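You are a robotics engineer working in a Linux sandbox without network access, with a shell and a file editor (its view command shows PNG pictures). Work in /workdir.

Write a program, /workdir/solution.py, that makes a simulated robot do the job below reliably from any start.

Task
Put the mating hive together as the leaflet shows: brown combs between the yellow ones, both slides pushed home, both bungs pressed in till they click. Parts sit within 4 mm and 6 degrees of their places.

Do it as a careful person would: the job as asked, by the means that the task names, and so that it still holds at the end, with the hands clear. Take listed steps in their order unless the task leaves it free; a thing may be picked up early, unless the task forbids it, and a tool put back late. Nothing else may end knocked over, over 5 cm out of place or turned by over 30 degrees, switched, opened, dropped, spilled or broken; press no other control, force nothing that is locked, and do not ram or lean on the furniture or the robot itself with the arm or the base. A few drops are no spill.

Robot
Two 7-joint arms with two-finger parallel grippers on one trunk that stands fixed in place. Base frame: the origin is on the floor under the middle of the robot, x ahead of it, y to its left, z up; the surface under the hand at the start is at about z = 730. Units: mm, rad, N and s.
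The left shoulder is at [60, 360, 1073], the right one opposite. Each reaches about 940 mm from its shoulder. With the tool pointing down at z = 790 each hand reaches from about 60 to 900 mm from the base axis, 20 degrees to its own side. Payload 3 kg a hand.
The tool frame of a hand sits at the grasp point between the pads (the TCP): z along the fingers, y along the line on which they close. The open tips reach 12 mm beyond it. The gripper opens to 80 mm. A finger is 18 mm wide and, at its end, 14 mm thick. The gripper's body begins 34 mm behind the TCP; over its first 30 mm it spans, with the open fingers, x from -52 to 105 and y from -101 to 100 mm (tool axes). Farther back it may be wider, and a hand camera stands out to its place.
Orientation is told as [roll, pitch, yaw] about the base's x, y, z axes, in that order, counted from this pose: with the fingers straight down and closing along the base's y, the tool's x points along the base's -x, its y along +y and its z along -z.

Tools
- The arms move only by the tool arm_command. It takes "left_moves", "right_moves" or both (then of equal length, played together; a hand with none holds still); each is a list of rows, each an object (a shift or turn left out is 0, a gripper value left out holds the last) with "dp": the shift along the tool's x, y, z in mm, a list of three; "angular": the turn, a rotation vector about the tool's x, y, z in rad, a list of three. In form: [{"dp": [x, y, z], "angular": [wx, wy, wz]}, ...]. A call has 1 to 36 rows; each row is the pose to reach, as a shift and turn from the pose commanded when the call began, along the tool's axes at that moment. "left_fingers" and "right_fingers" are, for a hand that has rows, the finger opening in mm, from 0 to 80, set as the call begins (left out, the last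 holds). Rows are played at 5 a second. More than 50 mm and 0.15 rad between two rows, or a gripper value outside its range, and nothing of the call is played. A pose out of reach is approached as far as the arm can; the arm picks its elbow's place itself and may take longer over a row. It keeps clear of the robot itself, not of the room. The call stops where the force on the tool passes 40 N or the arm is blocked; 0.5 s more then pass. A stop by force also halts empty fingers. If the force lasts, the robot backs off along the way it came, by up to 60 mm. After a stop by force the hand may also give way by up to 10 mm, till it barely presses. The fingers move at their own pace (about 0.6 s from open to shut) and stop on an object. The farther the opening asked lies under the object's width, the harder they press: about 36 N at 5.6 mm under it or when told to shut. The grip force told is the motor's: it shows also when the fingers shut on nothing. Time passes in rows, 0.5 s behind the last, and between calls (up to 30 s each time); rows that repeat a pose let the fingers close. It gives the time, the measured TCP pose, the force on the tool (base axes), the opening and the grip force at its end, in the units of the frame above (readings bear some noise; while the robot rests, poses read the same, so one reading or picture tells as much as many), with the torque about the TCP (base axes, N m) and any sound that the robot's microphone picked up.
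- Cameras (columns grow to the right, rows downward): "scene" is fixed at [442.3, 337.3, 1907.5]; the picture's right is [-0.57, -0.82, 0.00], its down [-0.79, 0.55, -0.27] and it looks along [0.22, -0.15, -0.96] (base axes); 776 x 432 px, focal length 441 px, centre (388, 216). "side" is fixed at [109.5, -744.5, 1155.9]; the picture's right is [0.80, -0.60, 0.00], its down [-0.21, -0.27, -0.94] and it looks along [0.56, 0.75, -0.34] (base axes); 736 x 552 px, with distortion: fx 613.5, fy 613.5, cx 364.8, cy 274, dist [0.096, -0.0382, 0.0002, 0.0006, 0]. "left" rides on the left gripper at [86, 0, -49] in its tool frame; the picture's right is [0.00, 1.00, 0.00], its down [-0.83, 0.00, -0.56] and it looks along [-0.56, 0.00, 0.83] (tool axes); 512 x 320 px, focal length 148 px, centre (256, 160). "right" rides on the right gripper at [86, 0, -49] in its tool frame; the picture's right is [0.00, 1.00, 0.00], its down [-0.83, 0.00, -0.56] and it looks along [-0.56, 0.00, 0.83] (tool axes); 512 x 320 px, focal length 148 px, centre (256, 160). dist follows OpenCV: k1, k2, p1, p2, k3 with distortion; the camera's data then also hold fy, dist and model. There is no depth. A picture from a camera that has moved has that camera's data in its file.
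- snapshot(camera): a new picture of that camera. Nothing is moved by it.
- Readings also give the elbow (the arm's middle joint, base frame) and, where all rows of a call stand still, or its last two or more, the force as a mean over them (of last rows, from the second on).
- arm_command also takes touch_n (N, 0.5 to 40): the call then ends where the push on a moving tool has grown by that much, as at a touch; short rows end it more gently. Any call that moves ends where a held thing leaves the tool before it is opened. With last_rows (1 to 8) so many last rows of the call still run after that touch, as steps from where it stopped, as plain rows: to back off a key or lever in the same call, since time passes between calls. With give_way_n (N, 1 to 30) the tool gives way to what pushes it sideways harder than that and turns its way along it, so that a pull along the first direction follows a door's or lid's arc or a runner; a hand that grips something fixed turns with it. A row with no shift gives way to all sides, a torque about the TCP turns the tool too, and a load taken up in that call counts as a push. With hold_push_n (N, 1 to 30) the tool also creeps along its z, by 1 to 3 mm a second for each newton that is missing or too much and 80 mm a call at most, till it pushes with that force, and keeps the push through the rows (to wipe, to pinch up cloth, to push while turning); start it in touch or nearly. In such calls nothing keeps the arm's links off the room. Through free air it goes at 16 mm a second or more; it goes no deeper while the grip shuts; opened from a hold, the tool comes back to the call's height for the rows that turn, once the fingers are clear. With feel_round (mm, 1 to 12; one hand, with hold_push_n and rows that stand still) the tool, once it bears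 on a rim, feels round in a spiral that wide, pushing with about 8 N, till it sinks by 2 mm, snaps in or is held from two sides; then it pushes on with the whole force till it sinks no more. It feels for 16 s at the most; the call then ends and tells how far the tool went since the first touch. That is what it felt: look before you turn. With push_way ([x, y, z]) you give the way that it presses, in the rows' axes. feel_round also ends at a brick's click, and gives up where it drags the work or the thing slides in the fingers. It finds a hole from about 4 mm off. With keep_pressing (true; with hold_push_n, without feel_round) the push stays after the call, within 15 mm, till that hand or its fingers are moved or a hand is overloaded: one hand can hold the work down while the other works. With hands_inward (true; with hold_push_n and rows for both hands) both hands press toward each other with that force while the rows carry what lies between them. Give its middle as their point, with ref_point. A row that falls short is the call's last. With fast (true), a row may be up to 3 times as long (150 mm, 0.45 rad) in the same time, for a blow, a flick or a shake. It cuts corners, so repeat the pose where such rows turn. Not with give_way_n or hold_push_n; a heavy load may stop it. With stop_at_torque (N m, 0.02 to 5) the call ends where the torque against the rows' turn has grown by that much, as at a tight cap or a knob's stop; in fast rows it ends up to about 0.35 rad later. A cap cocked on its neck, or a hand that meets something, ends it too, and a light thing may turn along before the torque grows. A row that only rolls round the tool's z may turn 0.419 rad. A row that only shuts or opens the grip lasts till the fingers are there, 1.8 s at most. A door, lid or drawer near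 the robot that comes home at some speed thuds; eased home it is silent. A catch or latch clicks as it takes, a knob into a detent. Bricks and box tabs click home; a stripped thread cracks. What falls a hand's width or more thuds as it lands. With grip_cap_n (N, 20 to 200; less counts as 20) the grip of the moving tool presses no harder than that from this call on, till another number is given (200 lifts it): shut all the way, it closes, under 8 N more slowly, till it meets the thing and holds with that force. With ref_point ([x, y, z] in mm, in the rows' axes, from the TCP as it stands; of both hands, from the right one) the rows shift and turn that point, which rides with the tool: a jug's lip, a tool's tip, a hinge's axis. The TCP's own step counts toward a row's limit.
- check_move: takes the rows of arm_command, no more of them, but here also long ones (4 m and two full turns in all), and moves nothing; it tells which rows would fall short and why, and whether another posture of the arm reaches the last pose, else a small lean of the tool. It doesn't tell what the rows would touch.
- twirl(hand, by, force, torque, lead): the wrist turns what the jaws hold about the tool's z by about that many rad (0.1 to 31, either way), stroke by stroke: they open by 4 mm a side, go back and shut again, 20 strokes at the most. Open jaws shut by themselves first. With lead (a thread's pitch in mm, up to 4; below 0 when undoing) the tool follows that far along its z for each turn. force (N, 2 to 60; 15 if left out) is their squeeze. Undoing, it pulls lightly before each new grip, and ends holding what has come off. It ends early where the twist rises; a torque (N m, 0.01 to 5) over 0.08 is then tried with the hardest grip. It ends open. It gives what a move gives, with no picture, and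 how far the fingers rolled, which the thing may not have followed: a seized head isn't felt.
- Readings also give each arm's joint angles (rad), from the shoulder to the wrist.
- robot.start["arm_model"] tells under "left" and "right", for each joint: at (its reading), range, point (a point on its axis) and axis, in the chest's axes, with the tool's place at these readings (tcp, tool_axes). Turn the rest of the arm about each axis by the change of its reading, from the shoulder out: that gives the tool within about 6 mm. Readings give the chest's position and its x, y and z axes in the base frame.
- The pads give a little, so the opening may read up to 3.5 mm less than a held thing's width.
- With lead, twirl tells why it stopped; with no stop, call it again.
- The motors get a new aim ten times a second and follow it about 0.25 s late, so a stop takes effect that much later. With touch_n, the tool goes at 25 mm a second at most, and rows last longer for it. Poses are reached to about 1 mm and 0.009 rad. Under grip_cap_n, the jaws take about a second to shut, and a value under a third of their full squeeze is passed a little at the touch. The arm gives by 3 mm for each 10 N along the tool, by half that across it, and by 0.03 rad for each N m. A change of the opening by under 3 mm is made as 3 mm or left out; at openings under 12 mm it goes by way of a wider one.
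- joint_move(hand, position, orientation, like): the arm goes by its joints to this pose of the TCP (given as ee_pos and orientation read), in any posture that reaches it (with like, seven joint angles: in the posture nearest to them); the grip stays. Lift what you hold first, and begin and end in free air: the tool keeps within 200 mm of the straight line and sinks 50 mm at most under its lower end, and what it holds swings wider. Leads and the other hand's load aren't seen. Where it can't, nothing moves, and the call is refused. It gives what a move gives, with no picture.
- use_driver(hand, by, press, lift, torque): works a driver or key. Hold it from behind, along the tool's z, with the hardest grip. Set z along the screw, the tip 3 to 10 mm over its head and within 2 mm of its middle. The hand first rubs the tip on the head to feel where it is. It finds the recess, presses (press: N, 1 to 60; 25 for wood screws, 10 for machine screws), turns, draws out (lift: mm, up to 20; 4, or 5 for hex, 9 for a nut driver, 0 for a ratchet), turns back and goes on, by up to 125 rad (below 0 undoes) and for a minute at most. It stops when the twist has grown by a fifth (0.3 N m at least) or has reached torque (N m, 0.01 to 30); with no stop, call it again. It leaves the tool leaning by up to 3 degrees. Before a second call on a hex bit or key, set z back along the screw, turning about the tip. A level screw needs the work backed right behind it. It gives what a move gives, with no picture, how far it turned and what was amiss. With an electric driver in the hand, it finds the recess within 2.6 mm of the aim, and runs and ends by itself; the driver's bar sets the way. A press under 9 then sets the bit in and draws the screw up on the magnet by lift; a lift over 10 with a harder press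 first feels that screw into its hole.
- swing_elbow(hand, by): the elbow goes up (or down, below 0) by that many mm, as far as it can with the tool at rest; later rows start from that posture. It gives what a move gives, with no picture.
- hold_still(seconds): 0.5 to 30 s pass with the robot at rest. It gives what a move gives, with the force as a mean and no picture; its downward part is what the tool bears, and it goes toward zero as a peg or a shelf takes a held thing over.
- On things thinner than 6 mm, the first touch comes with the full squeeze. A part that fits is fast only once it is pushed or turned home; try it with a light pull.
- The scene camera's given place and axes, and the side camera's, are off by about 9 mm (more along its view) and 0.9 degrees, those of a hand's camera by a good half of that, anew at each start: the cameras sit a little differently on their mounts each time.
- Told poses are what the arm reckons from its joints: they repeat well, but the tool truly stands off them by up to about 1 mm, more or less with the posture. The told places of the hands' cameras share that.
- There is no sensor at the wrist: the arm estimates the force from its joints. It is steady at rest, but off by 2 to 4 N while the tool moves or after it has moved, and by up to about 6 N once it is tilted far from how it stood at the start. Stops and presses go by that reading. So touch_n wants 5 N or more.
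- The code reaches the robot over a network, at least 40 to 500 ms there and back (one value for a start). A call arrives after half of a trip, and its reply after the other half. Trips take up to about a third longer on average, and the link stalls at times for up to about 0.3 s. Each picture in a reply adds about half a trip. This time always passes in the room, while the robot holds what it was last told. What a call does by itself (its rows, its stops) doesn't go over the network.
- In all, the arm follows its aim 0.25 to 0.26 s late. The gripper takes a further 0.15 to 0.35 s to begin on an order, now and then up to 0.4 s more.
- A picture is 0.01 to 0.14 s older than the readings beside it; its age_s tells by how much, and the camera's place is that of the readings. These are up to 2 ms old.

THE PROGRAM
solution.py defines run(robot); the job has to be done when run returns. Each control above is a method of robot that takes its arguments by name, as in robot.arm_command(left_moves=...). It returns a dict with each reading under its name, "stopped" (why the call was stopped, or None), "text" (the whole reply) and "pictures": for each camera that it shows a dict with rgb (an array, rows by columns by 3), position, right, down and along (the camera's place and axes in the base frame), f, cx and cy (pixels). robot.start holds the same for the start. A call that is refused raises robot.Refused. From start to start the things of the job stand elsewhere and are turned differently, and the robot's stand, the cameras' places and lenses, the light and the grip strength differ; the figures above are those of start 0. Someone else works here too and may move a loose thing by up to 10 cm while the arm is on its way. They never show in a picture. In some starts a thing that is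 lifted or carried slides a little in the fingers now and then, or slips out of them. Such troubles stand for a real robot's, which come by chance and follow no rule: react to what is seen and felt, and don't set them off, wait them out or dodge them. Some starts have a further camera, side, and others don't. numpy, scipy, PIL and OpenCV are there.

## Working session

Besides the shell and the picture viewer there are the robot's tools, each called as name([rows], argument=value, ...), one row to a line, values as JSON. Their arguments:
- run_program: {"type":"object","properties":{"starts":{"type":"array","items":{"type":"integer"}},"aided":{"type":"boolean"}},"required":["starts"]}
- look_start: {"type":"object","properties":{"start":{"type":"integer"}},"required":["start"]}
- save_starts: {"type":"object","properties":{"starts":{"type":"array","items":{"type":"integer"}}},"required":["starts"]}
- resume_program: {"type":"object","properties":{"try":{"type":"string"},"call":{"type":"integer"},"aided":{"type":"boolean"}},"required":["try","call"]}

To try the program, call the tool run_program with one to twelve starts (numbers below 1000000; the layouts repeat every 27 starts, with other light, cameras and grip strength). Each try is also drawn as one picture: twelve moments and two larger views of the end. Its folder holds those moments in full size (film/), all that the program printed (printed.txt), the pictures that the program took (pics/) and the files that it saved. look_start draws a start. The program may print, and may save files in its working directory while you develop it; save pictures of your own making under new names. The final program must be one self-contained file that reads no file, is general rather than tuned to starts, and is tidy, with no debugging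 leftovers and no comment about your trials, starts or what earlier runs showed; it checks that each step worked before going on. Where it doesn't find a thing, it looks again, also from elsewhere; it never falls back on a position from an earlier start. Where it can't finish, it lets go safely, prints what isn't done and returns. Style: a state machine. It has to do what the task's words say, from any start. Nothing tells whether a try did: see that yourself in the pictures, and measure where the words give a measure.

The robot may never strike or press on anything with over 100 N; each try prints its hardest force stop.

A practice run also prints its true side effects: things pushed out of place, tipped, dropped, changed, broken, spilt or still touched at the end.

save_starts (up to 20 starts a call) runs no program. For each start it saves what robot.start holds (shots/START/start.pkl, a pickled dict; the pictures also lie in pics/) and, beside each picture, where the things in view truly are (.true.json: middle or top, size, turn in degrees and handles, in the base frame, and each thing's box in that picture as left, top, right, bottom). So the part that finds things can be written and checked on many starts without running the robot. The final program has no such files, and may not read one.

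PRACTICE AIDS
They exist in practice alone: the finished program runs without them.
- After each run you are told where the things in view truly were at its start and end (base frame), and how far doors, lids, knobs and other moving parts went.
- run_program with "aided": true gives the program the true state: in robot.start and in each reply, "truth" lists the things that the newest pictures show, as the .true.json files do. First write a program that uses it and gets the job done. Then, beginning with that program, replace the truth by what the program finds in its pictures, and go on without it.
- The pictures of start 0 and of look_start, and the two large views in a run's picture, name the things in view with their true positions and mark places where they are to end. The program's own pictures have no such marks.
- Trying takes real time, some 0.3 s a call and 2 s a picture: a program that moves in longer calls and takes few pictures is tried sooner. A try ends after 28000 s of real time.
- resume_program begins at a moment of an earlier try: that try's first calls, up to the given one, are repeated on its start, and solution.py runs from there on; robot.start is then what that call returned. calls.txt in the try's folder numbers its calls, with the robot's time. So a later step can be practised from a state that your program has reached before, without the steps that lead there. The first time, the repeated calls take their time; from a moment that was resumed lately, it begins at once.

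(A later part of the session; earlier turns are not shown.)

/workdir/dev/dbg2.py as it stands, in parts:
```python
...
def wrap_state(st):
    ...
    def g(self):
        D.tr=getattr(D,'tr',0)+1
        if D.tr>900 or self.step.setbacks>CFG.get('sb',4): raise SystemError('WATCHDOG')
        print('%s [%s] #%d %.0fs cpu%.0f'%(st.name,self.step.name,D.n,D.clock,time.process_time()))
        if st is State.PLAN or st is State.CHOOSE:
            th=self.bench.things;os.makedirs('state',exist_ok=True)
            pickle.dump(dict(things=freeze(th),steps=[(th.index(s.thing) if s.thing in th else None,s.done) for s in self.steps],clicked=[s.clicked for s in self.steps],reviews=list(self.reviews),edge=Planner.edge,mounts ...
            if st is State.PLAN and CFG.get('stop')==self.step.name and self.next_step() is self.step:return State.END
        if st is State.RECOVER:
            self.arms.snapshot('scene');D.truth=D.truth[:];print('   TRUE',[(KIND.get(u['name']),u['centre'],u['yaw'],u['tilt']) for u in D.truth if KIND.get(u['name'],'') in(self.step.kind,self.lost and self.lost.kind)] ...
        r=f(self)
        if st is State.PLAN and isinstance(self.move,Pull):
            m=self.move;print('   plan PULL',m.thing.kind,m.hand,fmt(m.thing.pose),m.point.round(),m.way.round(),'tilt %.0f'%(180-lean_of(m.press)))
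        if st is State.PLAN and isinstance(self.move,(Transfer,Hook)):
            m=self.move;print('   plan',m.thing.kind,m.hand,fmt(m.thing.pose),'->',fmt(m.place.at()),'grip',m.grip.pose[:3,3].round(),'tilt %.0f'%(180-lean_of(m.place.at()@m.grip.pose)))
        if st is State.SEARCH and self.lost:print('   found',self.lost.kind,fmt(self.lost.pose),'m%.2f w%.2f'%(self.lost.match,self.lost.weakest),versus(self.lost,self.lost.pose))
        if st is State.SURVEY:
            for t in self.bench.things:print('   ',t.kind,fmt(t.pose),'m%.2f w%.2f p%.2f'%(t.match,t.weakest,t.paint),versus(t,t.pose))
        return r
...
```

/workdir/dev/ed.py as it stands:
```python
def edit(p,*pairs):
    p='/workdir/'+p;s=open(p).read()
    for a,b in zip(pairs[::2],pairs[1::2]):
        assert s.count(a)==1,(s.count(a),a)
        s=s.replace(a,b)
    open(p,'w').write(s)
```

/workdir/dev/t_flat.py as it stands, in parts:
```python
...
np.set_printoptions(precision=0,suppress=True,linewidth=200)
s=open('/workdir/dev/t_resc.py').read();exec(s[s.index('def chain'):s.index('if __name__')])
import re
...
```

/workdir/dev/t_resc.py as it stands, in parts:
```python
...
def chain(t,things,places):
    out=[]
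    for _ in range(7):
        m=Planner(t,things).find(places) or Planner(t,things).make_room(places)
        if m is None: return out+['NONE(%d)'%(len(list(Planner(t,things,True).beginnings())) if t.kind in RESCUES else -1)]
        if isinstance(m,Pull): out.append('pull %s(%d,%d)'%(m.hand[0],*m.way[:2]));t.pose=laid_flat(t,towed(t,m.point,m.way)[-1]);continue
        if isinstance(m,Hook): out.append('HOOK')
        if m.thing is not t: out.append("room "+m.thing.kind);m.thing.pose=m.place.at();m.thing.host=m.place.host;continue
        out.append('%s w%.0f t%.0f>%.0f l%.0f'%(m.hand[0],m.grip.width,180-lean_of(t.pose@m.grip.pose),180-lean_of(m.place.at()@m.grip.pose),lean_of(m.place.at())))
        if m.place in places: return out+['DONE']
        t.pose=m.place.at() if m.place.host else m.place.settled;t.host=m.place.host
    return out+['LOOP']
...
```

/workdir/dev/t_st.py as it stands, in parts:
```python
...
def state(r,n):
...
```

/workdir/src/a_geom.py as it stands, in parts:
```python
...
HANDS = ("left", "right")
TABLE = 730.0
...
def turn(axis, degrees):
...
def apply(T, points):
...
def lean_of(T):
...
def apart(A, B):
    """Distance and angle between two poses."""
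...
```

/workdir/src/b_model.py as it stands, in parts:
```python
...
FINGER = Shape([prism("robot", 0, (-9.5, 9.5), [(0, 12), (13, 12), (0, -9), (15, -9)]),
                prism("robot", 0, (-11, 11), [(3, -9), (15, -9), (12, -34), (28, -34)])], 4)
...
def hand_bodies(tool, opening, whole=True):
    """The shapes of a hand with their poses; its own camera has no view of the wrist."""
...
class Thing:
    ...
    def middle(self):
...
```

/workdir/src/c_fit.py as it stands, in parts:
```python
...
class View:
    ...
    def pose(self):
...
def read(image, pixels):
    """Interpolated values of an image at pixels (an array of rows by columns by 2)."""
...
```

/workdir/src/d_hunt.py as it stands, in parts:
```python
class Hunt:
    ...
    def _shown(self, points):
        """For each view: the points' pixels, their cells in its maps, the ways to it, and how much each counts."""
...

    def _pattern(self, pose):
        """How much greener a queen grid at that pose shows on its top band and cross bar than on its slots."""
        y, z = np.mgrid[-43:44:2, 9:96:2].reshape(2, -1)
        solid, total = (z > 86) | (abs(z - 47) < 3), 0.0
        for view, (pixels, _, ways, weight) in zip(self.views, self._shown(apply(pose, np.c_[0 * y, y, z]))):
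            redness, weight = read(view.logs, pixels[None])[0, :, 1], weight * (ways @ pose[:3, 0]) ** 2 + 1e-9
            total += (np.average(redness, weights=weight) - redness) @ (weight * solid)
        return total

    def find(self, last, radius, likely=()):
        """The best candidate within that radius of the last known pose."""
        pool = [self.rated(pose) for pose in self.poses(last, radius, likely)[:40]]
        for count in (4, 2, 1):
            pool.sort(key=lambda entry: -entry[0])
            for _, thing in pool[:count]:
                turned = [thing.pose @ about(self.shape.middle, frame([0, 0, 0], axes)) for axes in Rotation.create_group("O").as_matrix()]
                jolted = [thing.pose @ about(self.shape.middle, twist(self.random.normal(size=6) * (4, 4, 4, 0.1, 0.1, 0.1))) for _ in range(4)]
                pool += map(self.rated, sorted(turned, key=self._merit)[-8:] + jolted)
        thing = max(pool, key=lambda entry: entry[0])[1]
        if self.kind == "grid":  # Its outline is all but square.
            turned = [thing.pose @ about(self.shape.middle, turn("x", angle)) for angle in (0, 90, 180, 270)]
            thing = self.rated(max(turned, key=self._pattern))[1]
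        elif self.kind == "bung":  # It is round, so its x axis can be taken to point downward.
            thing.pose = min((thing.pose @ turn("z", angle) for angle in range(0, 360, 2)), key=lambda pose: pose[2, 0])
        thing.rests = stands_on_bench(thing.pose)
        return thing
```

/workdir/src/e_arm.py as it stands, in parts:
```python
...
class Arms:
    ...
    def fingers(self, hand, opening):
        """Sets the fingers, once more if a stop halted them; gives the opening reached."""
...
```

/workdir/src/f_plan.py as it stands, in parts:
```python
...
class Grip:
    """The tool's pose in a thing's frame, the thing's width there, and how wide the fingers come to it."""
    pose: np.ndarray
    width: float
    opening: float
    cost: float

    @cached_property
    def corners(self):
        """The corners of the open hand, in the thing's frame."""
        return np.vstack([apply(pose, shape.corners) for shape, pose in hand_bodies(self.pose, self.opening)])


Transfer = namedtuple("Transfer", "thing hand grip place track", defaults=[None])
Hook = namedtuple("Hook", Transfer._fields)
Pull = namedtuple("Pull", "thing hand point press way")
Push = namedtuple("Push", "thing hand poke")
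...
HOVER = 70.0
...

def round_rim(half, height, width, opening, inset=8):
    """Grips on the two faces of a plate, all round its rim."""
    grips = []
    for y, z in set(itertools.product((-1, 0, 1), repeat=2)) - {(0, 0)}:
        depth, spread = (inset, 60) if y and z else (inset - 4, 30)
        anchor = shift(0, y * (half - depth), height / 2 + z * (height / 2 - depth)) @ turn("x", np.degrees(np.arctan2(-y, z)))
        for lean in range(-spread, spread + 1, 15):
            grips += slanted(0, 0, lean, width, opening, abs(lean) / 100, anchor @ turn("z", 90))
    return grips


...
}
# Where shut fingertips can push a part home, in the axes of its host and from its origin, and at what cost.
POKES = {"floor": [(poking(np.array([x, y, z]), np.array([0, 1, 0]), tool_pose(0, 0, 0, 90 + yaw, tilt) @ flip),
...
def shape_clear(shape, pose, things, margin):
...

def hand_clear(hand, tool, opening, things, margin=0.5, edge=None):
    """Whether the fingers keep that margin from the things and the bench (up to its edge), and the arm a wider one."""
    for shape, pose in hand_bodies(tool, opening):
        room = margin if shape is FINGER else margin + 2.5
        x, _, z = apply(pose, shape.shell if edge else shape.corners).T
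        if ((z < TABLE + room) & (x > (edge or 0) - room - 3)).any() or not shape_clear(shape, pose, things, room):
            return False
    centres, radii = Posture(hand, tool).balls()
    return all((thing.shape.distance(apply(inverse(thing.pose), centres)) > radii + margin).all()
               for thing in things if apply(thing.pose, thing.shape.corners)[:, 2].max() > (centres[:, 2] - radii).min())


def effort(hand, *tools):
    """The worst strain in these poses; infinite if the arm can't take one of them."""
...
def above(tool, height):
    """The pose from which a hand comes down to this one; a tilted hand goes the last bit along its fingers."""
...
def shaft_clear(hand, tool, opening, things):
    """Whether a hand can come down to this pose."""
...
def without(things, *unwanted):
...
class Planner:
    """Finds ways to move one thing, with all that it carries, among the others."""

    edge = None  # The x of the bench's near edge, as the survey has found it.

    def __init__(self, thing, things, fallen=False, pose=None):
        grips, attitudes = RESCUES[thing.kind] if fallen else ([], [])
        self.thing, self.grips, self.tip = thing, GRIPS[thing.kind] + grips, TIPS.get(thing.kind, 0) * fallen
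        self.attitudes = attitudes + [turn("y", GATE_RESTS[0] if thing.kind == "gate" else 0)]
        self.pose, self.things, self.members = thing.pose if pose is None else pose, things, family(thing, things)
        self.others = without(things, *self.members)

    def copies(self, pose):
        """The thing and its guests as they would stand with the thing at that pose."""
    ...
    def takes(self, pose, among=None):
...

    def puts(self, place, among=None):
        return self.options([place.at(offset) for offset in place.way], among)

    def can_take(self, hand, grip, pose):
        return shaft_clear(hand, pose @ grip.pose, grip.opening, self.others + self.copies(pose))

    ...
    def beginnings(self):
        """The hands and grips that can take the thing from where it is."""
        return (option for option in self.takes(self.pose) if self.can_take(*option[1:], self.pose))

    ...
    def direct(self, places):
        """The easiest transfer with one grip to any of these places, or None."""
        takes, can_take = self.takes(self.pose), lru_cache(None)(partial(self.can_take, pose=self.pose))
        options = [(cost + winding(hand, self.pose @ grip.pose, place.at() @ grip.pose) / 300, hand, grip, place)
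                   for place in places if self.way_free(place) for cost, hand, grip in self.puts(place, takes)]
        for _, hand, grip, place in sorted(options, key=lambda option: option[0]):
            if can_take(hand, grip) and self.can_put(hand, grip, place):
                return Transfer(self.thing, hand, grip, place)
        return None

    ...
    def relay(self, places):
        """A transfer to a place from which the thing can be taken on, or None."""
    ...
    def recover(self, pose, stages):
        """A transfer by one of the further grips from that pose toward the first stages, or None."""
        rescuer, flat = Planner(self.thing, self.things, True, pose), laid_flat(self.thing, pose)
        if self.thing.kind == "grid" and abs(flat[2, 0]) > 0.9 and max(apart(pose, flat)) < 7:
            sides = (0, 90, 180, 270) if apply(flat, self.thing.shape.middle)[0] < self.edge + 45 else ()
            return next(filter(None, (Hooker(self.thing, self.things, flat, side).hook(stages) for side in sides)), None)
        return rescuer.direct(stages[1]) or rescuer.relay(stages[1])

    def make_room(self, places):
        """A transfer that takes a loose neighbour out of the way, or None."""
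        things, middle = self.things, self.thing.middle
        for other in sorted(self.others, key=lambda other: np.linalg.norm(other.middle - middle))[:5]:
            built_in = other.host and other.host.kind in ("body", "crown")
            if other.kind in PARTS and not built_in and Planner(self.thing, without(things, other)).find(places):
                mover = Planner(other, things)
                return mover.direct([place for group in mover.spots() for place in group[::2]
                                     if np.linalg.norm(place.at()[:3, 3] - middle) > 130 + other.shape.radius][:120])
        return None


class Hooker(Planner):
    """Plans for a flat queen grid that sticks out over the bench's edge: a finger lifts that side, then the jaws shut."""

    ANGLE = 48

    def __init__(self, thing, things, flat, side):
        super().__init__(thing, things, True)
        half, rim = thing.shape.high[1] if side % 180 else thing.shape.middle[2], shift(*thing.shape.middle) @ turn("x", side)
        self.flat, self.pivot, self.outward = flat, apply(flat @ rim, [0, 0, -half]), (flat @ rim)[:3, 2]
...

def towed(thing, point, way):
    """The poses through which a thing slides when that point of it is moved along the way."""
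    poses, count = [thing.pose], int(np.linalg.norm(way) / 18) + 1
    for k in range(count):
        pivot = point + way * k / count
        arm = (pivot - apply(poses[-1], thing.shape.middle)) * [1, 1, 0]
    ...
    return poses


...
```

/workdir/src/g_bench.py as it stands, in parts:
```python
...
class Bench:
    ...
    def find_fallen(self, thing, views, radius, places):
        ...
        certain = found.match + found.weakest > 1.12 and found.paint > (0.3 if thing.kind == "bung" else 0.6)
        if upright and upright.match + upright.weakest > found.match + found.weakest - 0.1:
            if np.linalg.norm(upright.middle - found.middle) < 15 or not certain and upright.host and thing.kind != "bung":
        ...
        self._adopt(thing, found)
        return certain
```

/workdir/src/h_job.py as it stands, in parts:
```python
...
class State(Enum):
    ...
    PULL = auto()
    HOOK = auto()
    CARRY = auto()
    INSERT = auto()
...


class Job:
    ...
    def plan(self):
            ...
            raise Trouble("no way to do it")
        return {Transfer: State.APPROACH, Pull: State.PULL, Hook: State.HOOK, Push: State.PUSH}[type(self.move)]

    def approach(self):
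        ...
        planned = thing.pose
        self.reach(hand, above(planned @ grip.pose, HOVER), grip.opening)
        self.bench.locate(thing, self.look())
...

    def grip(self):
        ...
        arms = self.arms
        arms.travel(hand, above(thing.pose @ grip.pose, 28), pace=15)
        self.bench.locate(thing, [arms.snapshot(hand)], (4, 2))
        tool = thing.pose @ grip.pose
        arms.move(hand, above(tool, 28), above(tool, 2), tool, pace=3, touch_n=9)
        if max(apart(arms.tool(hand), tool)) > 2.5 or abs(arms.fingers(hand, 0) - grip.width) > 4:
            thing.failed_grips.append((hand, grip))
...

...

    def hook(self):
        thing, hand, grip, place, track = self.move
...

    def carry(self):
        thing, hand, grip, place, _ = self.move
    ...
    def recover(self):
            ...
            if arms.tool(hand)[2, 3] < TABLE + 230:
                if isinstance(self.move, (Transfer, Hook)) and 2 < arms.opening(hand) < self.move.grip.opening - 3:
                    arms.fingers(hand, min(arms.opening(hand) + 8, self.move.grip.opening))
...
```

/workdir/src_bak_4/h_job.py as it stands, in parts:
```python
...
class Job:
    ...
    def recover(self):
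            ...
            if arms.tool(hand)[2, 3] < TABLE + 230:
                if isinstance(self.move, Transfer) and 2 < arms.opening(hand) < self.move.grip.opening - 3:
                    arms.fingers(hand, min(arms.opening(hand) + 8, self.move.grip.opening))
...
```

View /tmp/o2.png

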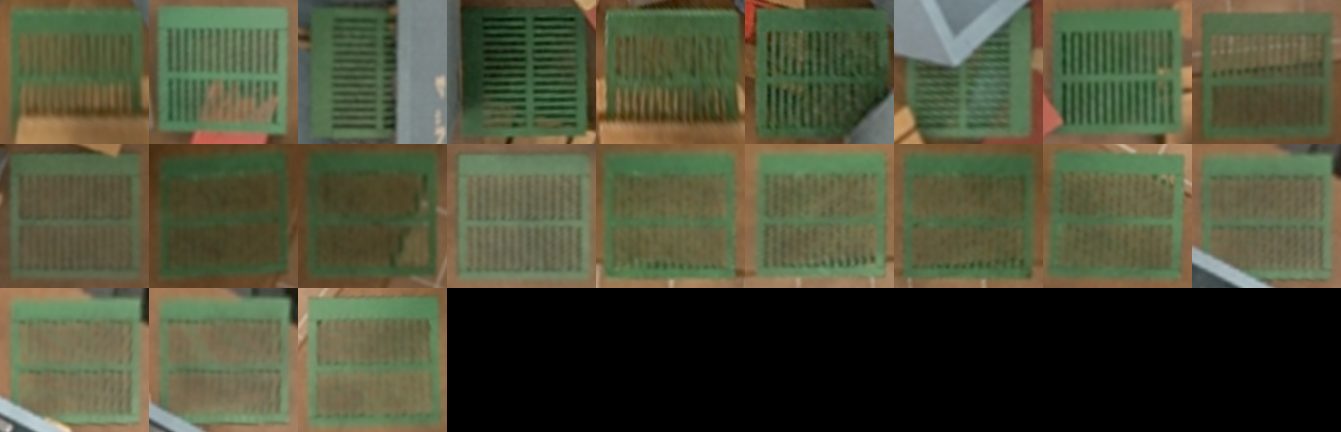

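```bash
cd /workdir && cat > /tmp/e1.py <<'EOF'
exec(open('dev/ed.py').read())
s=open('src/d_hunt.py').read()
old=s[s.index('    def _pattern(self, pose):'):s.index('    def find(self, last')]
edit('src/d_hunt.py',old,'''    def _pattern(self, pose):
        """How much more like its rim a queen grid at that pose shows on its top band and cross bar than on its slots."""
        y, z = np.mgrid[-49:50:1.75, 3:102:1.75].reshape(2, -1)
        rim, solid, total = np.maximum(abs(y), abs(z - 52)) > 46, (z > 86) | (abs(z - 47) < 3), 0.0
        for view, (pixels, _, ways, weight) in zip(self.views, self._shown(apply(pose, np.c_[0 * y, y, z]))):
            colours, weight = read(view.logs, pixels[None])[0] * (0.4, 1, 1), weight * (ways @ pose[:3, 0]) ** 2
            if (weight[rim] > 0).any():
                unlike = np.minimum(np.linalg.norm(colours - np.median(colours[rim & (weight > 0)], 0), axis=1), 0.4)
                total += (np.average(unlike, weights=weight * ~rim + 1e-9) - unlike) @ (weight * (solid & ~rim))
        return total

''')
EOF
python /tmp/e1.py; python /tmp/v.py
```

```text
031_start24 53 [ 2.7 36.7 -3.4 -0.9]
040_start120 83 [  0.9  49.8   2.2 -20.5]
040_start122 53 [43.2 -6.8 -8.4 -6.6]
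040_start124 53 [ 1.4 10.9 -3.  19.8]
040_start127 53 [43.4 -3.6 -7.2  3.6]
040_start127 75 [ -2.9 -13.4  -2.   65.8]
040_start129 54 [ 45.2 -29.2 -25.1   7.8]
040_start138 85 [  8.1  37.7 -11.8  -0.4]
041_start122 158 [  3.5 -21.8   3.1 105.4]
041_start122 217 [  6.8   0.5 101.3  12.1]
041_start122 255 [-2.5 83.3 16.  24.7]
041_start122 281 [  6.6 101.3   9.2  36.2]
041_start124 115 [  4.    0.4 102.2   8.5]
041_start124 150 [ 29.5   0.5 125.5   5.6]
041_start124 184 [ 12.8 111.5  -2.3  32. ]
041_start124 251 [  8.2 117.9  -3.1  40.6]
041_start129 154 [ 11.2 135.   12.2   5.7]
041_start129 194 [121.5   1.    1.7   4.7]
041_start129 226 [126.6   9.5   0.6   3.2]
041_start129 262 [125.8  -3.8   6.3   9.2]
041_start129 298 [-1.000e-01  1.300e+01  9.900e+00  1.162e+02]
```

View /tmp/o2.png

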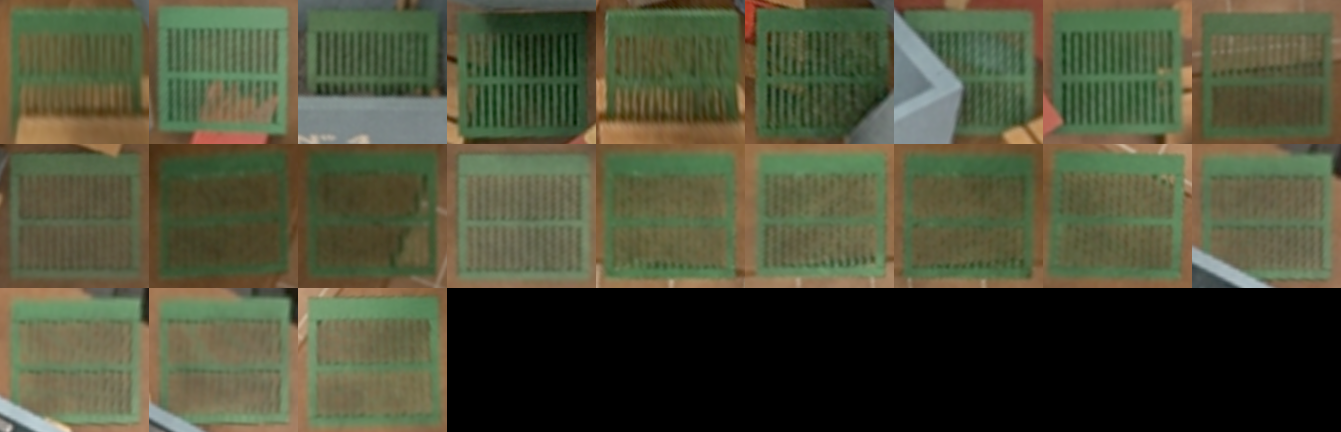

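```bash
cd /workdir && cat > /tmp/e1.py <<'EOF'
exec(open('dev/ed.py').read())
s=open('src/f_plan.py').read()
hooker=s[s.index('class Hooker(Planner):'):s.index('def towed(')]
rec=s[s.index('        rescuer, flat = Planner('):s.index('    def make_room')]
edit('src/f_plan.py',hooker,'',
rec,'''        rescuer = Planner(self.thing, self.things, True, pose)
        moves = map(rescuer.direct, stages[self.thing.kind != "grid":])
        return next(filter(None, moves), None) or (None if self.thing.kind == "grid" else rescuer.relay(stages[1]))

''',
'''    """The tool's pose in a thing's frame, the thing's width there, and how wide the fingers come to it."""''',
'''    """The tool's pose in a thing's frame, the thing's width there, and how wide the fingers come to it.

    A canted grip takes a plate at a slant, and the jaws turn the plate in line as it is lifted."""''',
'''    cost: float

''','''    cost: float
    cant: float = 0.0

    @cached_property
    def taking(self):
        return self.pose @ turn("x", self.cant)

''',
'''Hook = namedtuple("Hook", Transfer._fields)
''','',
'''def round_rim(half, height, width, opening, inset=8):''','''def round_rim(half, height, width, opening, inset=8, sides=30):''',
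'''(inset - 4, 30)''','''(inset - 4, sides)''',
'''# Where shut fingertips can push''','''CANTED = {"grid": [replace(grip, cost=grip.cost + abs(cant) / 30, cant=cant)
                   for grip in round_rim(54, 104, 3.8, 32, 11, 45) for cant in (-44, -32, -20, 20, 32, 44)]}
# Where shut fingertips can push''',
'''def hand_clear(hand, tool, opening, things, margin=0.5, edge=None):
    """Whether the fingers keep that margin from the things and the bench (up to its edge), and the arm a wider one."""
    for shape, pose in hand_bodies(tool, opening):
        room = margin if shape is FINGER else margin + 2.5
        x, _, z = apply(pose, shape.shell if edge else shape.corners).T
        if ((z < TABLE + room) & (x > (edge or 0) - room - 3)).any() or not shape_clear(shape, pose, things, room):
            return False
''','''def bench_clear(shape, pose, margin):
    if apply(pose, shape.corners)[:, 2].min() > TABLE + margin:
        return True
    x, _, z = apply(pose, np.vstack([shape.corners, shape.shell])).T
    return not ((z < TABLE + margin) & (x > Planner.edge - margin - 4)).any()


def hand_clear(hand, tool, opening, things, margin=0.5):
    """Whether the fingers keep that margin from the bench and the things, and the arm a wider one."""
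    for shape, pose in hand_bodies(tool, opening):
        room = margin if shape is FINGER else margin + 2.5
        if not (bench_clear(shape, pose, room) and shape_clear(shape, pose, things, room)):
            return False
''',
'''    edge = None  # The x''','''    edge = -np.inf  # The x''',
'''        self.others = without(things, *self.members)
''','''        self.others, self.canted = without(things, *self.members), CANTED.get(thing.kind, []) * fallen
''',
'''    def puts(self, place, among=None):''','''    @cached_property
    def holds(self):
        """The hands and grips whose arm can reach the thing where it is."""
        tools = [(grip, self.pose @ grip.taking) for grip in self.canted]
        rated = [(grip.cost + effort(hand, tool, above(tool, HOVER)) + 1.5 * self.thing.failed_grips.count((hand, grip)), hand, grip)
                 for grip, tool in tools for hand in HANDS if tool[2, 2] < -0.3]
        return self.takes(self.pose) + [option for option in rated if option[0] < np.inf]

    def puts(self, place, among=None):''',
'''shaft_clear(hand, pose @ grip.pose, grip.opening, self.others + self.copies(pose))''','''shaft_clear(hand, pose @ grip.taking, grip.opening, self.others + self.copies(pose))''',
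'''for option in self.takes(self.pose) if self.can_take''','''for option in self.holds if self.can_take''',
'''        takes, can_take = self.takes(self.pose), lru_cache(None)(partial(self.can_take, pose=self.pose))
''','''        can_take = lru_cache(None)(partial(self.can_take, pose=self.pose))
''',
'''for cost, hand, grip in self.puts(place, takes)]''','''for cost, hand, grip in self.puts(place, self.holds)]''')
s=open('src/h_job.py').read()
hook=s[s.index('    def hook(self):'):s.index('    def carry(self):')]
edit('src/h_job.py',hook,'','    HOOK = auto()\n','','Hook: State.HOOK, ','','isinstance(self.move, (Transfer, Hook))','isinstance(self.move, Transfer)',
'above(planned @ grip.pose, HOVER)','above(planned @ grip.taking, HOVER)','above(thing.pose @ grip.pose, 28)','above(thing.pose @ grip.taking, 28)','tool = thing.pose @ grip.pose','tool = thing.pose @ grip.taking',
'''        if max(apart(arms.tool(hand), tool)) > 2.5 or abs(arms.fingers(hand, 0) - grip.width) > 4:''',
'''        if max(apart(arms.tool(hand), tool)) > 2.5 or not -4 < arms.fingers(hand, 0) - grip.width < 4 + abs(grip.cant) / 2:''')
edit('src/g_bench.py','''        if upright and upright.match + upright.weakest > found.match + found.weakest - 0.1:''',
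'''        sideways = thing.kind == "grid" and certain and lean_of(found.pose) > 45
        if upright and upright.match + upright.weakest > found.match + found.weakest - 0.1 and not sideways:''')
edit('dev/dbg2.py','(Transfer,Hook)','Transfer',"'grip',m.grip.pose[:3,3].round(),","'grip',m.grip.pose[:3,3].round(),'cant %d'%m.grip.cant if m.grip.cant else '',")
edit('dev/t_resc.py',"        if isinstance(m,Hook): out.append('HOOK')\n","        if m.grip.cant: out.append('CANT%d'%m.grip.cant)\n")
EOF
python /tmp/e1.py; grep -n "def gripped" -A5 src/g_bench.py; grep -n "def untwist" -A8 src/a_geom.py;  time dev/tf grid 16
```

```text
34:def gripped(pose, grip):
35-    """The pose in the tool's frame that a thing at that pose takes when the jaws shut on it."""
36-    slack = untwist(pose @ grip.pose) * [1, 0, 1, 0, 1, 0]
37-    return twist(slack) @ inverse(grip.pose)
38-
39-
57:def untwist(T):
58-    return np.r_[T[:3, 3], Rotation.from_matrix(T[:3, :3]).as_rotvec()]
59-
60-
61-def inverse(T):
62-    return np.linalg.inv(T)
63-
64-
65-def apply(T, points):
0 120 grid [ 567. -193.] 11s pull l(-32,43) | CANT-44 | l w4 t90>60 l0 | r w4 t0>0 l0 | DONE
1 121 grid [ 741. -281.] 30s room feeder | pull r(-205,10) | CANT32 | r w4 t90>0 l90 | l w4 t60>30 l0 | DONE
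2 122 grid [586.  -2.] 11s pull l(-50,-28) | CANT32 | l w4 t90>15 l90 | CANT20 | l w4 t60>30 l0 | DONE
3 123 grid [ 603. -364.] 15s room bung | pull r(-68,4) | CANT-44 | l w4 t90>0 l0 | r w4 t0>0 l0 | DONE
4 124 grid [550. -99.] 7s CANT-20 | r w4 t90>0 l90 | r w4 t45>45 l0 | r w4 t0>0 l0 | DONE
5 125 grid [595. -75.] 7s pull l(-59,45) | CANT32 | r w4 t90>15 l90 | l w4 t60>30 l0 | DONE
6 126 grid [ 886. -207.] 8s NONE(0)
7 127 grid [586. -81.] 8s pull l(-51,51) | CANT-20 | r w4 t90>0 l0 | r w4 t0>0 l0 | DONE
8 128 grid [ 591. -118.] 5s pull l(-56,57) | CANT32 | r w4 t90>15 l0 | r w4 t0>0 l0 | DONE
9 129 grid [583. -39.] 7s pull l(-48,39) | CANT44 | l w4 t90>45 l0 | r w4 t0>0 l0 | DONE
10 138 grid [582. -77.] 9s pull l(-46,46) | CANT-32 | l w4 t90>60 l0 | r w4 t0>0 l0 | DONE
11 144 grid [ 564. -207.] 6s pull l(-28,26) | CANT32 | r w4 t90>15 l90 | l w4 t60>30 l0 | DONE
12 120 grid [ 559. -176.] 3s CANT32 | l w4 t90>30 l0 | r w4 t0>0 l0 | DONE
13 121 grid [586.  -7.] 8s pull l(-50,6) | CANT32 | r w4 t90>0 l90 | l w4 t60>30 l0 | r w4 t0>0 l0 | DONE
14 122 grid [575. -92.] 7s pull l(-40,32) | CANT20 | l w4 t90>0 l0 | DONE
15 123 grid [579. -86.] 9s pull l(-44,26) | CANT32 | l w4 t90>15 l90 | CANT-20 | r w4 t60>30 l0 | DONE
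real	1m31.642s
user	2m25.747s
sys	0m0.172s
```

```bash
cd /workdir && sed -i 's/CANTED.get(thing.kind, \[\]) \* fallen/CANTED.get(thing.kind, []) * (fallen and not thing.host)/' src/f_plan.py && cat dev/t_pl.py && ./mk2 "dict(calls=700, sb=12, clock=2000, drop=['queen'], times=2, spot=(600,-50), skip=('feeder','comb','foundation','crown','bung','roof'))"; cat dev/p5.py >> solution.py;  OMP_NUM_THREADS=1 python dev/t_pl.py "[('040_start120',89),('040_start124',59),('040_start127',81),('040_start129',60),('040_start138',91),('030_start16',214),('030_start19',185)]"
```

```text
exec(open('/workdir/dev/t_st.py').read().split("if __name__=='__main__'")[0])
import time
for r,n in eval(sys.argv[1]):
    J=state(r,n);t0=time.time()
    try: st=J.plan();m=J.move;print(r,st,type(m).__name__,m.thing.kind,m.hand,fmt(m.thing.pose),time.time()-t0)
    except Exception as e: print(r,repr(e),time.time()-t0)
040_start120 Trouble('no way to do it') 74.5750515460968
040_start124 Trouble('no way to do it') 126.03874826431274
040_start127 State.APPROACH Transfer grid left (768.8 -166.5 770.7 y-106.6 l90.7) 3.805757522583008
040_start129 Trouble('no way to do it') 48.46877145767212
040_start138 Trouble('no way to do it') 107.80280065536499
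030_start16 Trouble('no way to do it') 106.22505688667297
030_start19 Trouble('no way to do it') 36.20420169830322
```

run_program(starts=[122,129,124], aided=true)

```text
start 122: the program ran to its end; ended at 1006 s after 418 calls; force stops 0; side effects: none; picture: runs/042_start122/film.png
truly, at the start (base frame, mm): hive body middle [830.0, 91.0, 792.0], turned -104.0 degrees; floor slide middle [620.0, 101.0, 740.0], turned -94.0 degrees; entrance slide middle [618.0, -94.0, 735.0], turned 55.0 degrees; queen grid middle [651.0, -226.0, 788.0], turned -87.0 degrees; syrup feeder middle [707.0, -458.0, 779.0], turned -39.0 degrees; foundation frame middle [606.0, 349.0, 794.0], turned -88.0 degrees; comb frame middle [602.0, 469.0, 794.0], turned -88.0 degrees; comb frame middle [605.0, 389.0, 794.0], turned -88.0 degrees; comb frame middle [608.0, 309.0, 794.0], turned -88.0 degrees; foundation frame middle [603.0, 429.0, 794.0], turned -88.0 degrees; crown board middle [804.0, 439.0, 743.0], turned -108.0 degrees; hive roof middle [951.0, -239.0, 775.0], turned -24.0 degrees; cork bung middle [585.0, -357.0, 741.0], turned 7.0 degrees; cork bung middle [719.0, -347.0, 741.0], turned -144.0 degrees; slotted block middle [650.0, -200.0, 743.0], turned -87.0 degrees; frame rack middle [605.0, 389.0, 783.0], turned -88.0 degrees
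truly, at the end (base frame, mm): hive body middle [730.0, 29.0, 792.0], turned -90.0 degrees; floor slide middle [708.0, 9.0, 748.0], turned -90.0 degrees; entrance slide middle [729.0, 161.0, 785.0], turned -90.0 degrees; queen grid middle [729.0, -50.0, 800.0], turned 90.0 degrees; syrup feeder middle [707.0, -458.0, 779.0], turned -39.0 degrees; foundation frame middle [606.0, 349.0, 794.0], turned -88.0 degrees; comb frame middle [602.0, 469.0, 794.0], turned -88.0 degrees; comb frame middle [605.0, 389.0, 794.0], turned -88.0 degrees; comb frame middle [608.0, 309.0, 794.0], turned -88.0 degrees; foundation frame middle [603.0, 429.0, 794.0], turned -88.0 degrees; crown board middle [804.0, 439.0, 743.0], turned -108.0 degrees; hive roof middle [951.0, -239.0, 775.0], turned -24.0 degrees; cork bung middle [585.0, -357.0, 741.0], turned 7.0 degrees; cork bung middle [719.0, -347.0, 741.0], turned -144.0 degrees; frame rack middle [605.0, 389.0, 783.0], turned -88.0 degrees; slotted block middle [650.0, -200.0, 743.0], turned -86.0 degrees

start 129: the program ran to its end; ended at 762 s after 318 calls; force stops 0; side effects: none; picture: runs/042_start129/film.png
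truly, at the start (base frame, mm): hive body middle [863.0, 23.0, 792.0], turned -88.0 degrees; floor slide middle [632.0, 38.0, 740.0], turned -90.0 degrees; entrance slide middle [673.0, -158.0, 743.0], turned 113.0 degrees; queen grid middle [661.0, -265.0, 788.0], turned -98.0 degrees; syrup feeder middle [671.0, -510.0, 779.0], turned 81.0 degrees; foundation frame middle [631.0, 226.0, 794.0], turned -88.0 degrees; comb frame middle [628.0, 346.0, 794.0], turned -88.0 degrees; comb frame middle [630.0, 266.0, 794.0], turned -88.0 degrees; comb frame middle [633.0, 186.0, 794.0], turned -88.0 degrees; foundation frame middle [629.0, 306.0, 794.0], turned -88.0 degrees; crown board middle [799.0, 355.0, 743.0], turned -92.0 degrees; hive roof middle [924.0, -347.0, 775.0], turned 127.0 degrees; cork bung middle [685.0, -353.0, 741.0], turned 178.0 degrees; cork bung middle [670.0, -432.0, 741.0], turned 22.0 degrees; frame rack middle [630.0, 266.0, 783.0], turned -88.0 degrees; slotted block middle [664.0, -239.0, 743.0], turned -98.0 degrees
truly, at the end (base frame, mm): hive body middle [731.0, -13.0, 792.0], turned -90.0 degrees; floor slide middle [707.0, -30.0, 748.0], turned -90.0 degrees; entrance slide middle [732.0, 119.0, 785.0], turned -90.0 degrees; queen grid middle [732.0, -92.0, 800.0], turned -90.0 degrees; syrup feeder middle [671.0, -510.0, 779.0], turned 81.0 degrees; foundation frame middle [631.0, 226.0, 794.0], turned -88.0 degrees; comb frame middle [628.0, 346.0, 794.0], turned -88.0 degrees; comb frame middle [630.0, 266.0, 794.0], turned -88.0 degrees; comb frame middle [633.0, 186.0, 794.0], turned -88.0 degrees; foundation frame middle [629.0, 306.0, 794.0], turned -88.0 degrees; crown board middle [799.0, 355.0, 743.0], turned -92.0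 degrees; hive roof middle [924.0, -347.0, 775.0], turned 127.0 degrees; cork bung middle [685.0, -353.0, 741.0], turned 178.0 degrees; cork bung middle [670.0, -432.0, 741.0], turned 22.0 degrees; frame rack middle [630.0, 266.0, 783.0], turned -88.0 degrees; slotted block middle [664.0, -238.0, 743.0], turned -97.0 degrees

start 124: the program ran to its end; ended at 582 s after 309 calls; force stops 0; side effects: none; picture: runs/042_start124/film.png
truly, at the start (base frame, mm): hive body middle [808.0, 29.0, 792.0], turned -89.0 degrees; floor slide middle [611.0, 1.0, 740.0], turned -92.0 degrees; entrance slide middle [661.0, -168.0, 772.0], turned -107.0 degrees; queen grid middle [642.0, -229.0, 788.0], turned -107.0 degrees; syrup feeder middle [587.0, -341.0, 779.0], turned -92.0 degrees; foundation frame middle [612.0, 228.0, 794.0], turned -90.0 degrees; comb frame middle [612.0, 348.0, 794.0], turned -90.0 degrees; comb frame middle [612.0, 268.0, 794.0], turned -90.0 degrees; comb frame middle [613.0, 188.0, 794.0], turned -90.0 degrees; foundation frame middle [612.0, 308.0, 794.0], turned -90.0 degrees; crown board middle [809.0, 401.0, 743.0], turned 101.0 degrees; hive roof middle [916.0, -346.0, 775.0], turned 130.0 degrees; cork bung middle [680.0, -320.0, 741.0], turned -20.0 degrees; cork bung middle [697.0, -401.0, 741.0], turned -124.0 degrees; slotted block middle [650.0, -204.0, 743.0], turned -107.0 degrees; frame rack middle [612.0, 268.0, 783.0], turned -90.0 degrees
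truly, at the end (base frame, mm): hive body middle [742.0, 18.0, 792.0], turned -95.0 degrees; floor slide middle [719.0, 1.0, 748.0], turned -95.0 degrees; entrance slide middle [753.0, 150.0, 785.0], turned -95.0 degrees; queen grid middle [736.0, -60.0, 800.0], turned 85.0 degrees; syrup feeder middle [587.0, -341.0, 779.0], turned -92.0 degrees; foundation frame middle [612.0, 228.0, 794.0], turned -90.0 degrees; comb frame middle [612.0, 348.0, 794.0], turned -90.0 degrees; comb frame middle [612.0, 268.0, 794.0], turned -90.0 degrees; comb frame middle [613.0, 188.0, 794.0], turned -90.0 degrees; foundation frame middle [612.0, 308.0, 794.0], turned -90.0 degrees; crown board middle [809.0, 401.0, 743.0], turned 101.0 degrees; hive roof middle [916.0, -346.0, 775.0], turned 130.0 degrees; cork bung middle [680.0, -320.0, 741.0], turned -20.0 degrees; cork bung middle [697.0, -401.0, 741.0], turned -124.0 degrees; frame rack middle [612.0, 268.0, 783.0], turned -90.0 degrees; slotted block middle [651.0, -201.0, 743.0], turned -108.0 degrees
```

```bash
cd /workdir && dev/sd 042 170
```

```text
== /workdir/runs/042_start122/log.txt
#93 CARRY entrance slide: the right arm stopped: stopped in row 5 (right hand): the held thing left the tool; the commanded pose is now the measured one
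#95    TRUE [(gate, [588.0, 12.0, 735.0], 134.0, 68)]
#100    fallen v[104, 107, 109, 111] gate (561.5 38.4 729.8 y133.2 l65.8) m0.69 w0.64 p1.93 err[ 0.2 -0.9  0.1] yaw133/134 tilt68 True
#111    plan gate right (561.5 38.4 729.8 y133.2 l65.8) -> (620.0 -78.9 730.5 y90.0 l14.0) grip [ 0.  0. 58.]  tilt 50
#172 DROP at spot
#179    TRUE [(grid, [585.0, -70.0, 732.0], 32.0, 90)]
#183    fallen v[185, 187, 189, 191] grid (533.0 -61.6 732.6 y-63.7 l89.7) m0.81 w0.75 p2.11 err[-0.7 -0.4  0.8] yaw-63/32 tilt90 True
#191    plan PULL grid left (533.0 -61.6 732.6 y-63.7 l89.7) [584. -70. 735.] [-50.  40.   0.] tilt 0
#201    plan grid left (484.6 -22.5 731.9 y13.3 l90.0) -> (598.3 -227.4 790.0 y-86.9 l90.0) grip [  0. -43.  11.] cant 32 tilt 30
#286 DROP at spot
#293    TRUE [(grid, [603.0, -62.0, 744.0], 2.0, 76)]
#297    fallen v[299, 301, 303, 305] grid (552.2 -64.5 731.6 y179.6 l75.8) m0.79 w0.74 p2.00 err[-0.4 -0.8  0.3] yaw179/2 tilt76 True
#305    plan PULL grid left (552.2 -64.5 731.6 y179.6 l75.8) [603. -63. 746.] [-69.   3.   0.] tilt 0
#316    plan grid left (486.9 -61.6 731.9 y12.9 l90.0) -> (598.5 -228.6 790.0 y93.6 l90.0) grip [ 0. 43. 11.] cant -44 tilt 30
#326 INSERT queen grid: the fingers are empty
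#337    TRUE [(grid, [582.0, -53.0, 732.0], 17.0, 90)]
#341    fallen v[344, 350, 352, 354] grid (532.1 -68.5 733.6 y78.3 l90.7) m0.80 w0.72 p1.59 err[ 0.  -0.8  0.9] yaw78/17 tilt90 True
#354    plan PULL grid left (532.1 -68.5 733.6 y78.3 l90.7) [582. -54. 735.] [-48.  54.   0.] tilt 24
#364    plan grid right (483.7 -17.4 731.9 y140.3 l90.0) -> (703.3 -220.7 790.0 y93.8 l90.0) grip [  0. -43.  11.] cant 32 tilt 15
== /workdir/runs/042_start124/log.txt
#96 DROP at spot
#103    TRUE [(grid, [556.0, -28.0, 732.0], -93.0, 90)]
#107    fallen v[109, 111, 113, 115] grid (597.2 -58.5 732.3 y145.8 l90.7) m0.79 w0.75 p2.01 err[-0.3  0.9 -0.4] yaw145/-93 tilt90 True
#115    plan grid right (597.2 -58.5 732.3 y145.8 l90.7) -> (640.5 -227.9 736.0 y-106.9 l0.0) grip [  0. -43.  93.] cant 44 tilt 15
#198 DROP at spot
#205    TRUE [(grid, [580.0, -37.0, 732.0], 5.0, 90)]
#209    fallen v[211, 213, 215, 217] grid (527.5 -40.6 731.3 y61.8 l90.2) m0.80 w0.75 p2.18 err[-0.8  1.4 -0.9] yaw61/5 tilt90 True
#217    plan PULL grid left (527.5 -40.6 731.3 y61.8 l90.2) [579. -36. 733.] [-45.  36.   0.] tilt 12
#227    plan grid right (482.1 -5.9 731.9 y-122.9 l90.0) -> (691.5 -241.0 790.0 y73.1 l90.0) grip [  0. -43.  11.] cant 32 tilt 30
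== /workdir/runs/042_start129/log.txt
#132 DROP at spot
#139    TRUE [(grid, [565.0, -62.0, 732.0], -37.0, 90)]
#143    fallen v[145, 147, 149, 151] grid (600.6 -23.6 732.2 y-20.1 l90.3) m0.80 w0.75 p2.01 err[-0.5  0.9 -0.1] yaw-20/-37 tilt90 True
#151    plan PULL grid left (600.6 -23.6 732.2 y-20.1 l90.3) [565. -61. 734.] [-31.   1.   0.] tilt 12
#162    plan grid left (571.8 -23.8 731.9 y174.7 l90.0) -> (730.6 -91.8 747.0 y-90.1 l0.0) grip [ 0.  0. 97.] cant 44 tilt 30
#168 DROP at spot
#176    TRUE [(grid, [594.0, -135.0, 745.0], -96.0, 90)]
#180    fallen v[187, 190, 192, 194] grid (542.7 -129.3 744.6 y84.9 l89.8) m0.82 w0.76 p1.89 err[ 0.4  0.4 -0.2] yaw84/-96 tilt90 True
#194    plan PULL grid left (542.7 -129.3 744.6 y84.9 l89.8) [ 594. -135.  747.] [-60.  45.   0.] tilt 0
#204    plan PULL grid left (509.7 -103.3 731.9 y-28.4 l90.0) [ 561. -108.  734.] [-27.  18.   0.] tilt 0
#213    plan grid left (483.3 -84.3 731.9 y64.7 l90.0) -> (607.2 -256.4 790.0 y82.3 l90.0) grip [ 0. 43. 11.] cant 32 tilt 30
```

```bash
cd /workdir && cat dev/t_st.py; cat > dev/top.py <<'EOF'
exec(open('/workdir/dev/t_st.py').read().split("if __name__=='__main__'")[0])
def top(things,title='',sc=.55):
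    im=np.full((int(560*sc),int(1200*sc),3),255,'u1');P=lambda p:np.c_[(600-p[:,1])*sc,(1040-p[:,0])*sc].astype(np.int32)
    cv2.line(im,*map(tuple,P(np.array([[511,600],[511,-600]]))),(0,0,0))
    for t in sorted(things,key=lambda t:t.middle[2]):
        col={'grid':(0,160,0),'gate':(0,0,255),'roof':(0,0,140),'body':(200,120,0),'feeder':(160,160,160),'bung':(0,100,160)}.get(t.kind,(0,170,220))
        cv2.polylines(im,[cv2.convexHull(P(apply(t.pose,t.shape.corners)))],True,col,1,cv2.LINE_AA)
    cv2.putText(im,title,(5,15),0,.5,(0,0,0));return im
if __name__=='__main__':
    ims=[top(state(r,n).bench.things,'%s %d'%(r,n)) for r,n in eval(sys.argv[1])];ims+=[0*ims[0]]*(len(ims)%2)
    cv2.imwrite('/tmp/o2.png',np.vstack([np.hstack(ims[k:k+2]) for k in range(0,len(ims),2)]))
EOF
python dev/top.py "[('040_start120',89),('040_start124',59),('040_start129',60),('040_start138',91),('030_start16',214),('030_start19',185)]"; for a in "030_start16 214" "030_start19 185"; do dev/lg $a 0 >/dev/null; done; grep -n "fallen.*feeder" runs/030_start1[69]/log.txt
```

```text
# why no plan at a saved state: python dev/t_st.py RUN N
exec(open('/workdir/dev/lib.py').read())
np.set_printoptions(precision=0,suppress=True,linewidth=200)
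src=open('/workdir/dev/t_none.py').read();exec(src[src.index('def why('):src.index("if __name__")])
def state(r,n):
    ns=sorted(int(f.split('/')[-1][:-4]) for f in glob.glob(rundir(r)+'/state/*.pkl'));return job_at(r,min(ns,key=lambda k:abs(k-n)))
if __name__=='__main__':
    J=state(sys.argv[1],int(sys.argv[2]));things=J.bench.things;step=J.step
    t=step.thing or sorted(without(J.bench.all(step.kind),*(s.thing for s in J.steps)),key=lambda p:(bool(p.host),p.rests))[0]
    places=step.places(J.bench.all(step.host)[0]);P=Planner(t,things);R=Planner(t,things,True)
    print('==',t.kind,fmt(t.pose),t.middle,'x-axis',t.pose[:3,0].round(2)*10,'y',t.pose[:3,1]*10,'z',t.pose[:3,2]*10,t.rests)
    print([(u.kind,u.middle[:2]) for u in things if np.linalg.norm(u.middle-t.middle)<260 and u is not t])
    for p in (P,R):print('  takes',Counter(why_shaft(h,t.pose@g.pose,g.opening,things) for c,h,g in p.takes(t.pose)))
    B=list(R.beginnings());print('  begin',[(h[0],g.width,int(180-lean_of(t.pose@g.pose)),int(180-lean_of(g.pose))) for c,h,g in B])
    rests=list(itertools.islice(P.rests(places),36))
    print('  rests',len(rests),Counter(why_shaft(h,pl.at()@g.pose,g.opening,R.others+R.copies(pl.at())) for pl in rests for c,h,g in R.puts(pl,B)))
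    E=list(R.endings(rests[:12]));print('   endings',[(h[0],g.width,int(180-lean_of(g.pose))) for c,h,g in E])
    mid=list(itertools.islice(R.rests(rests),60));print('   mid',len(mid),Counter(why_shaft(h,pl.at()@g.pose,g.opening,R.others+R.copies(pl.at())) for pl in mid for c,h,g in R.puts(pl,B)))
```

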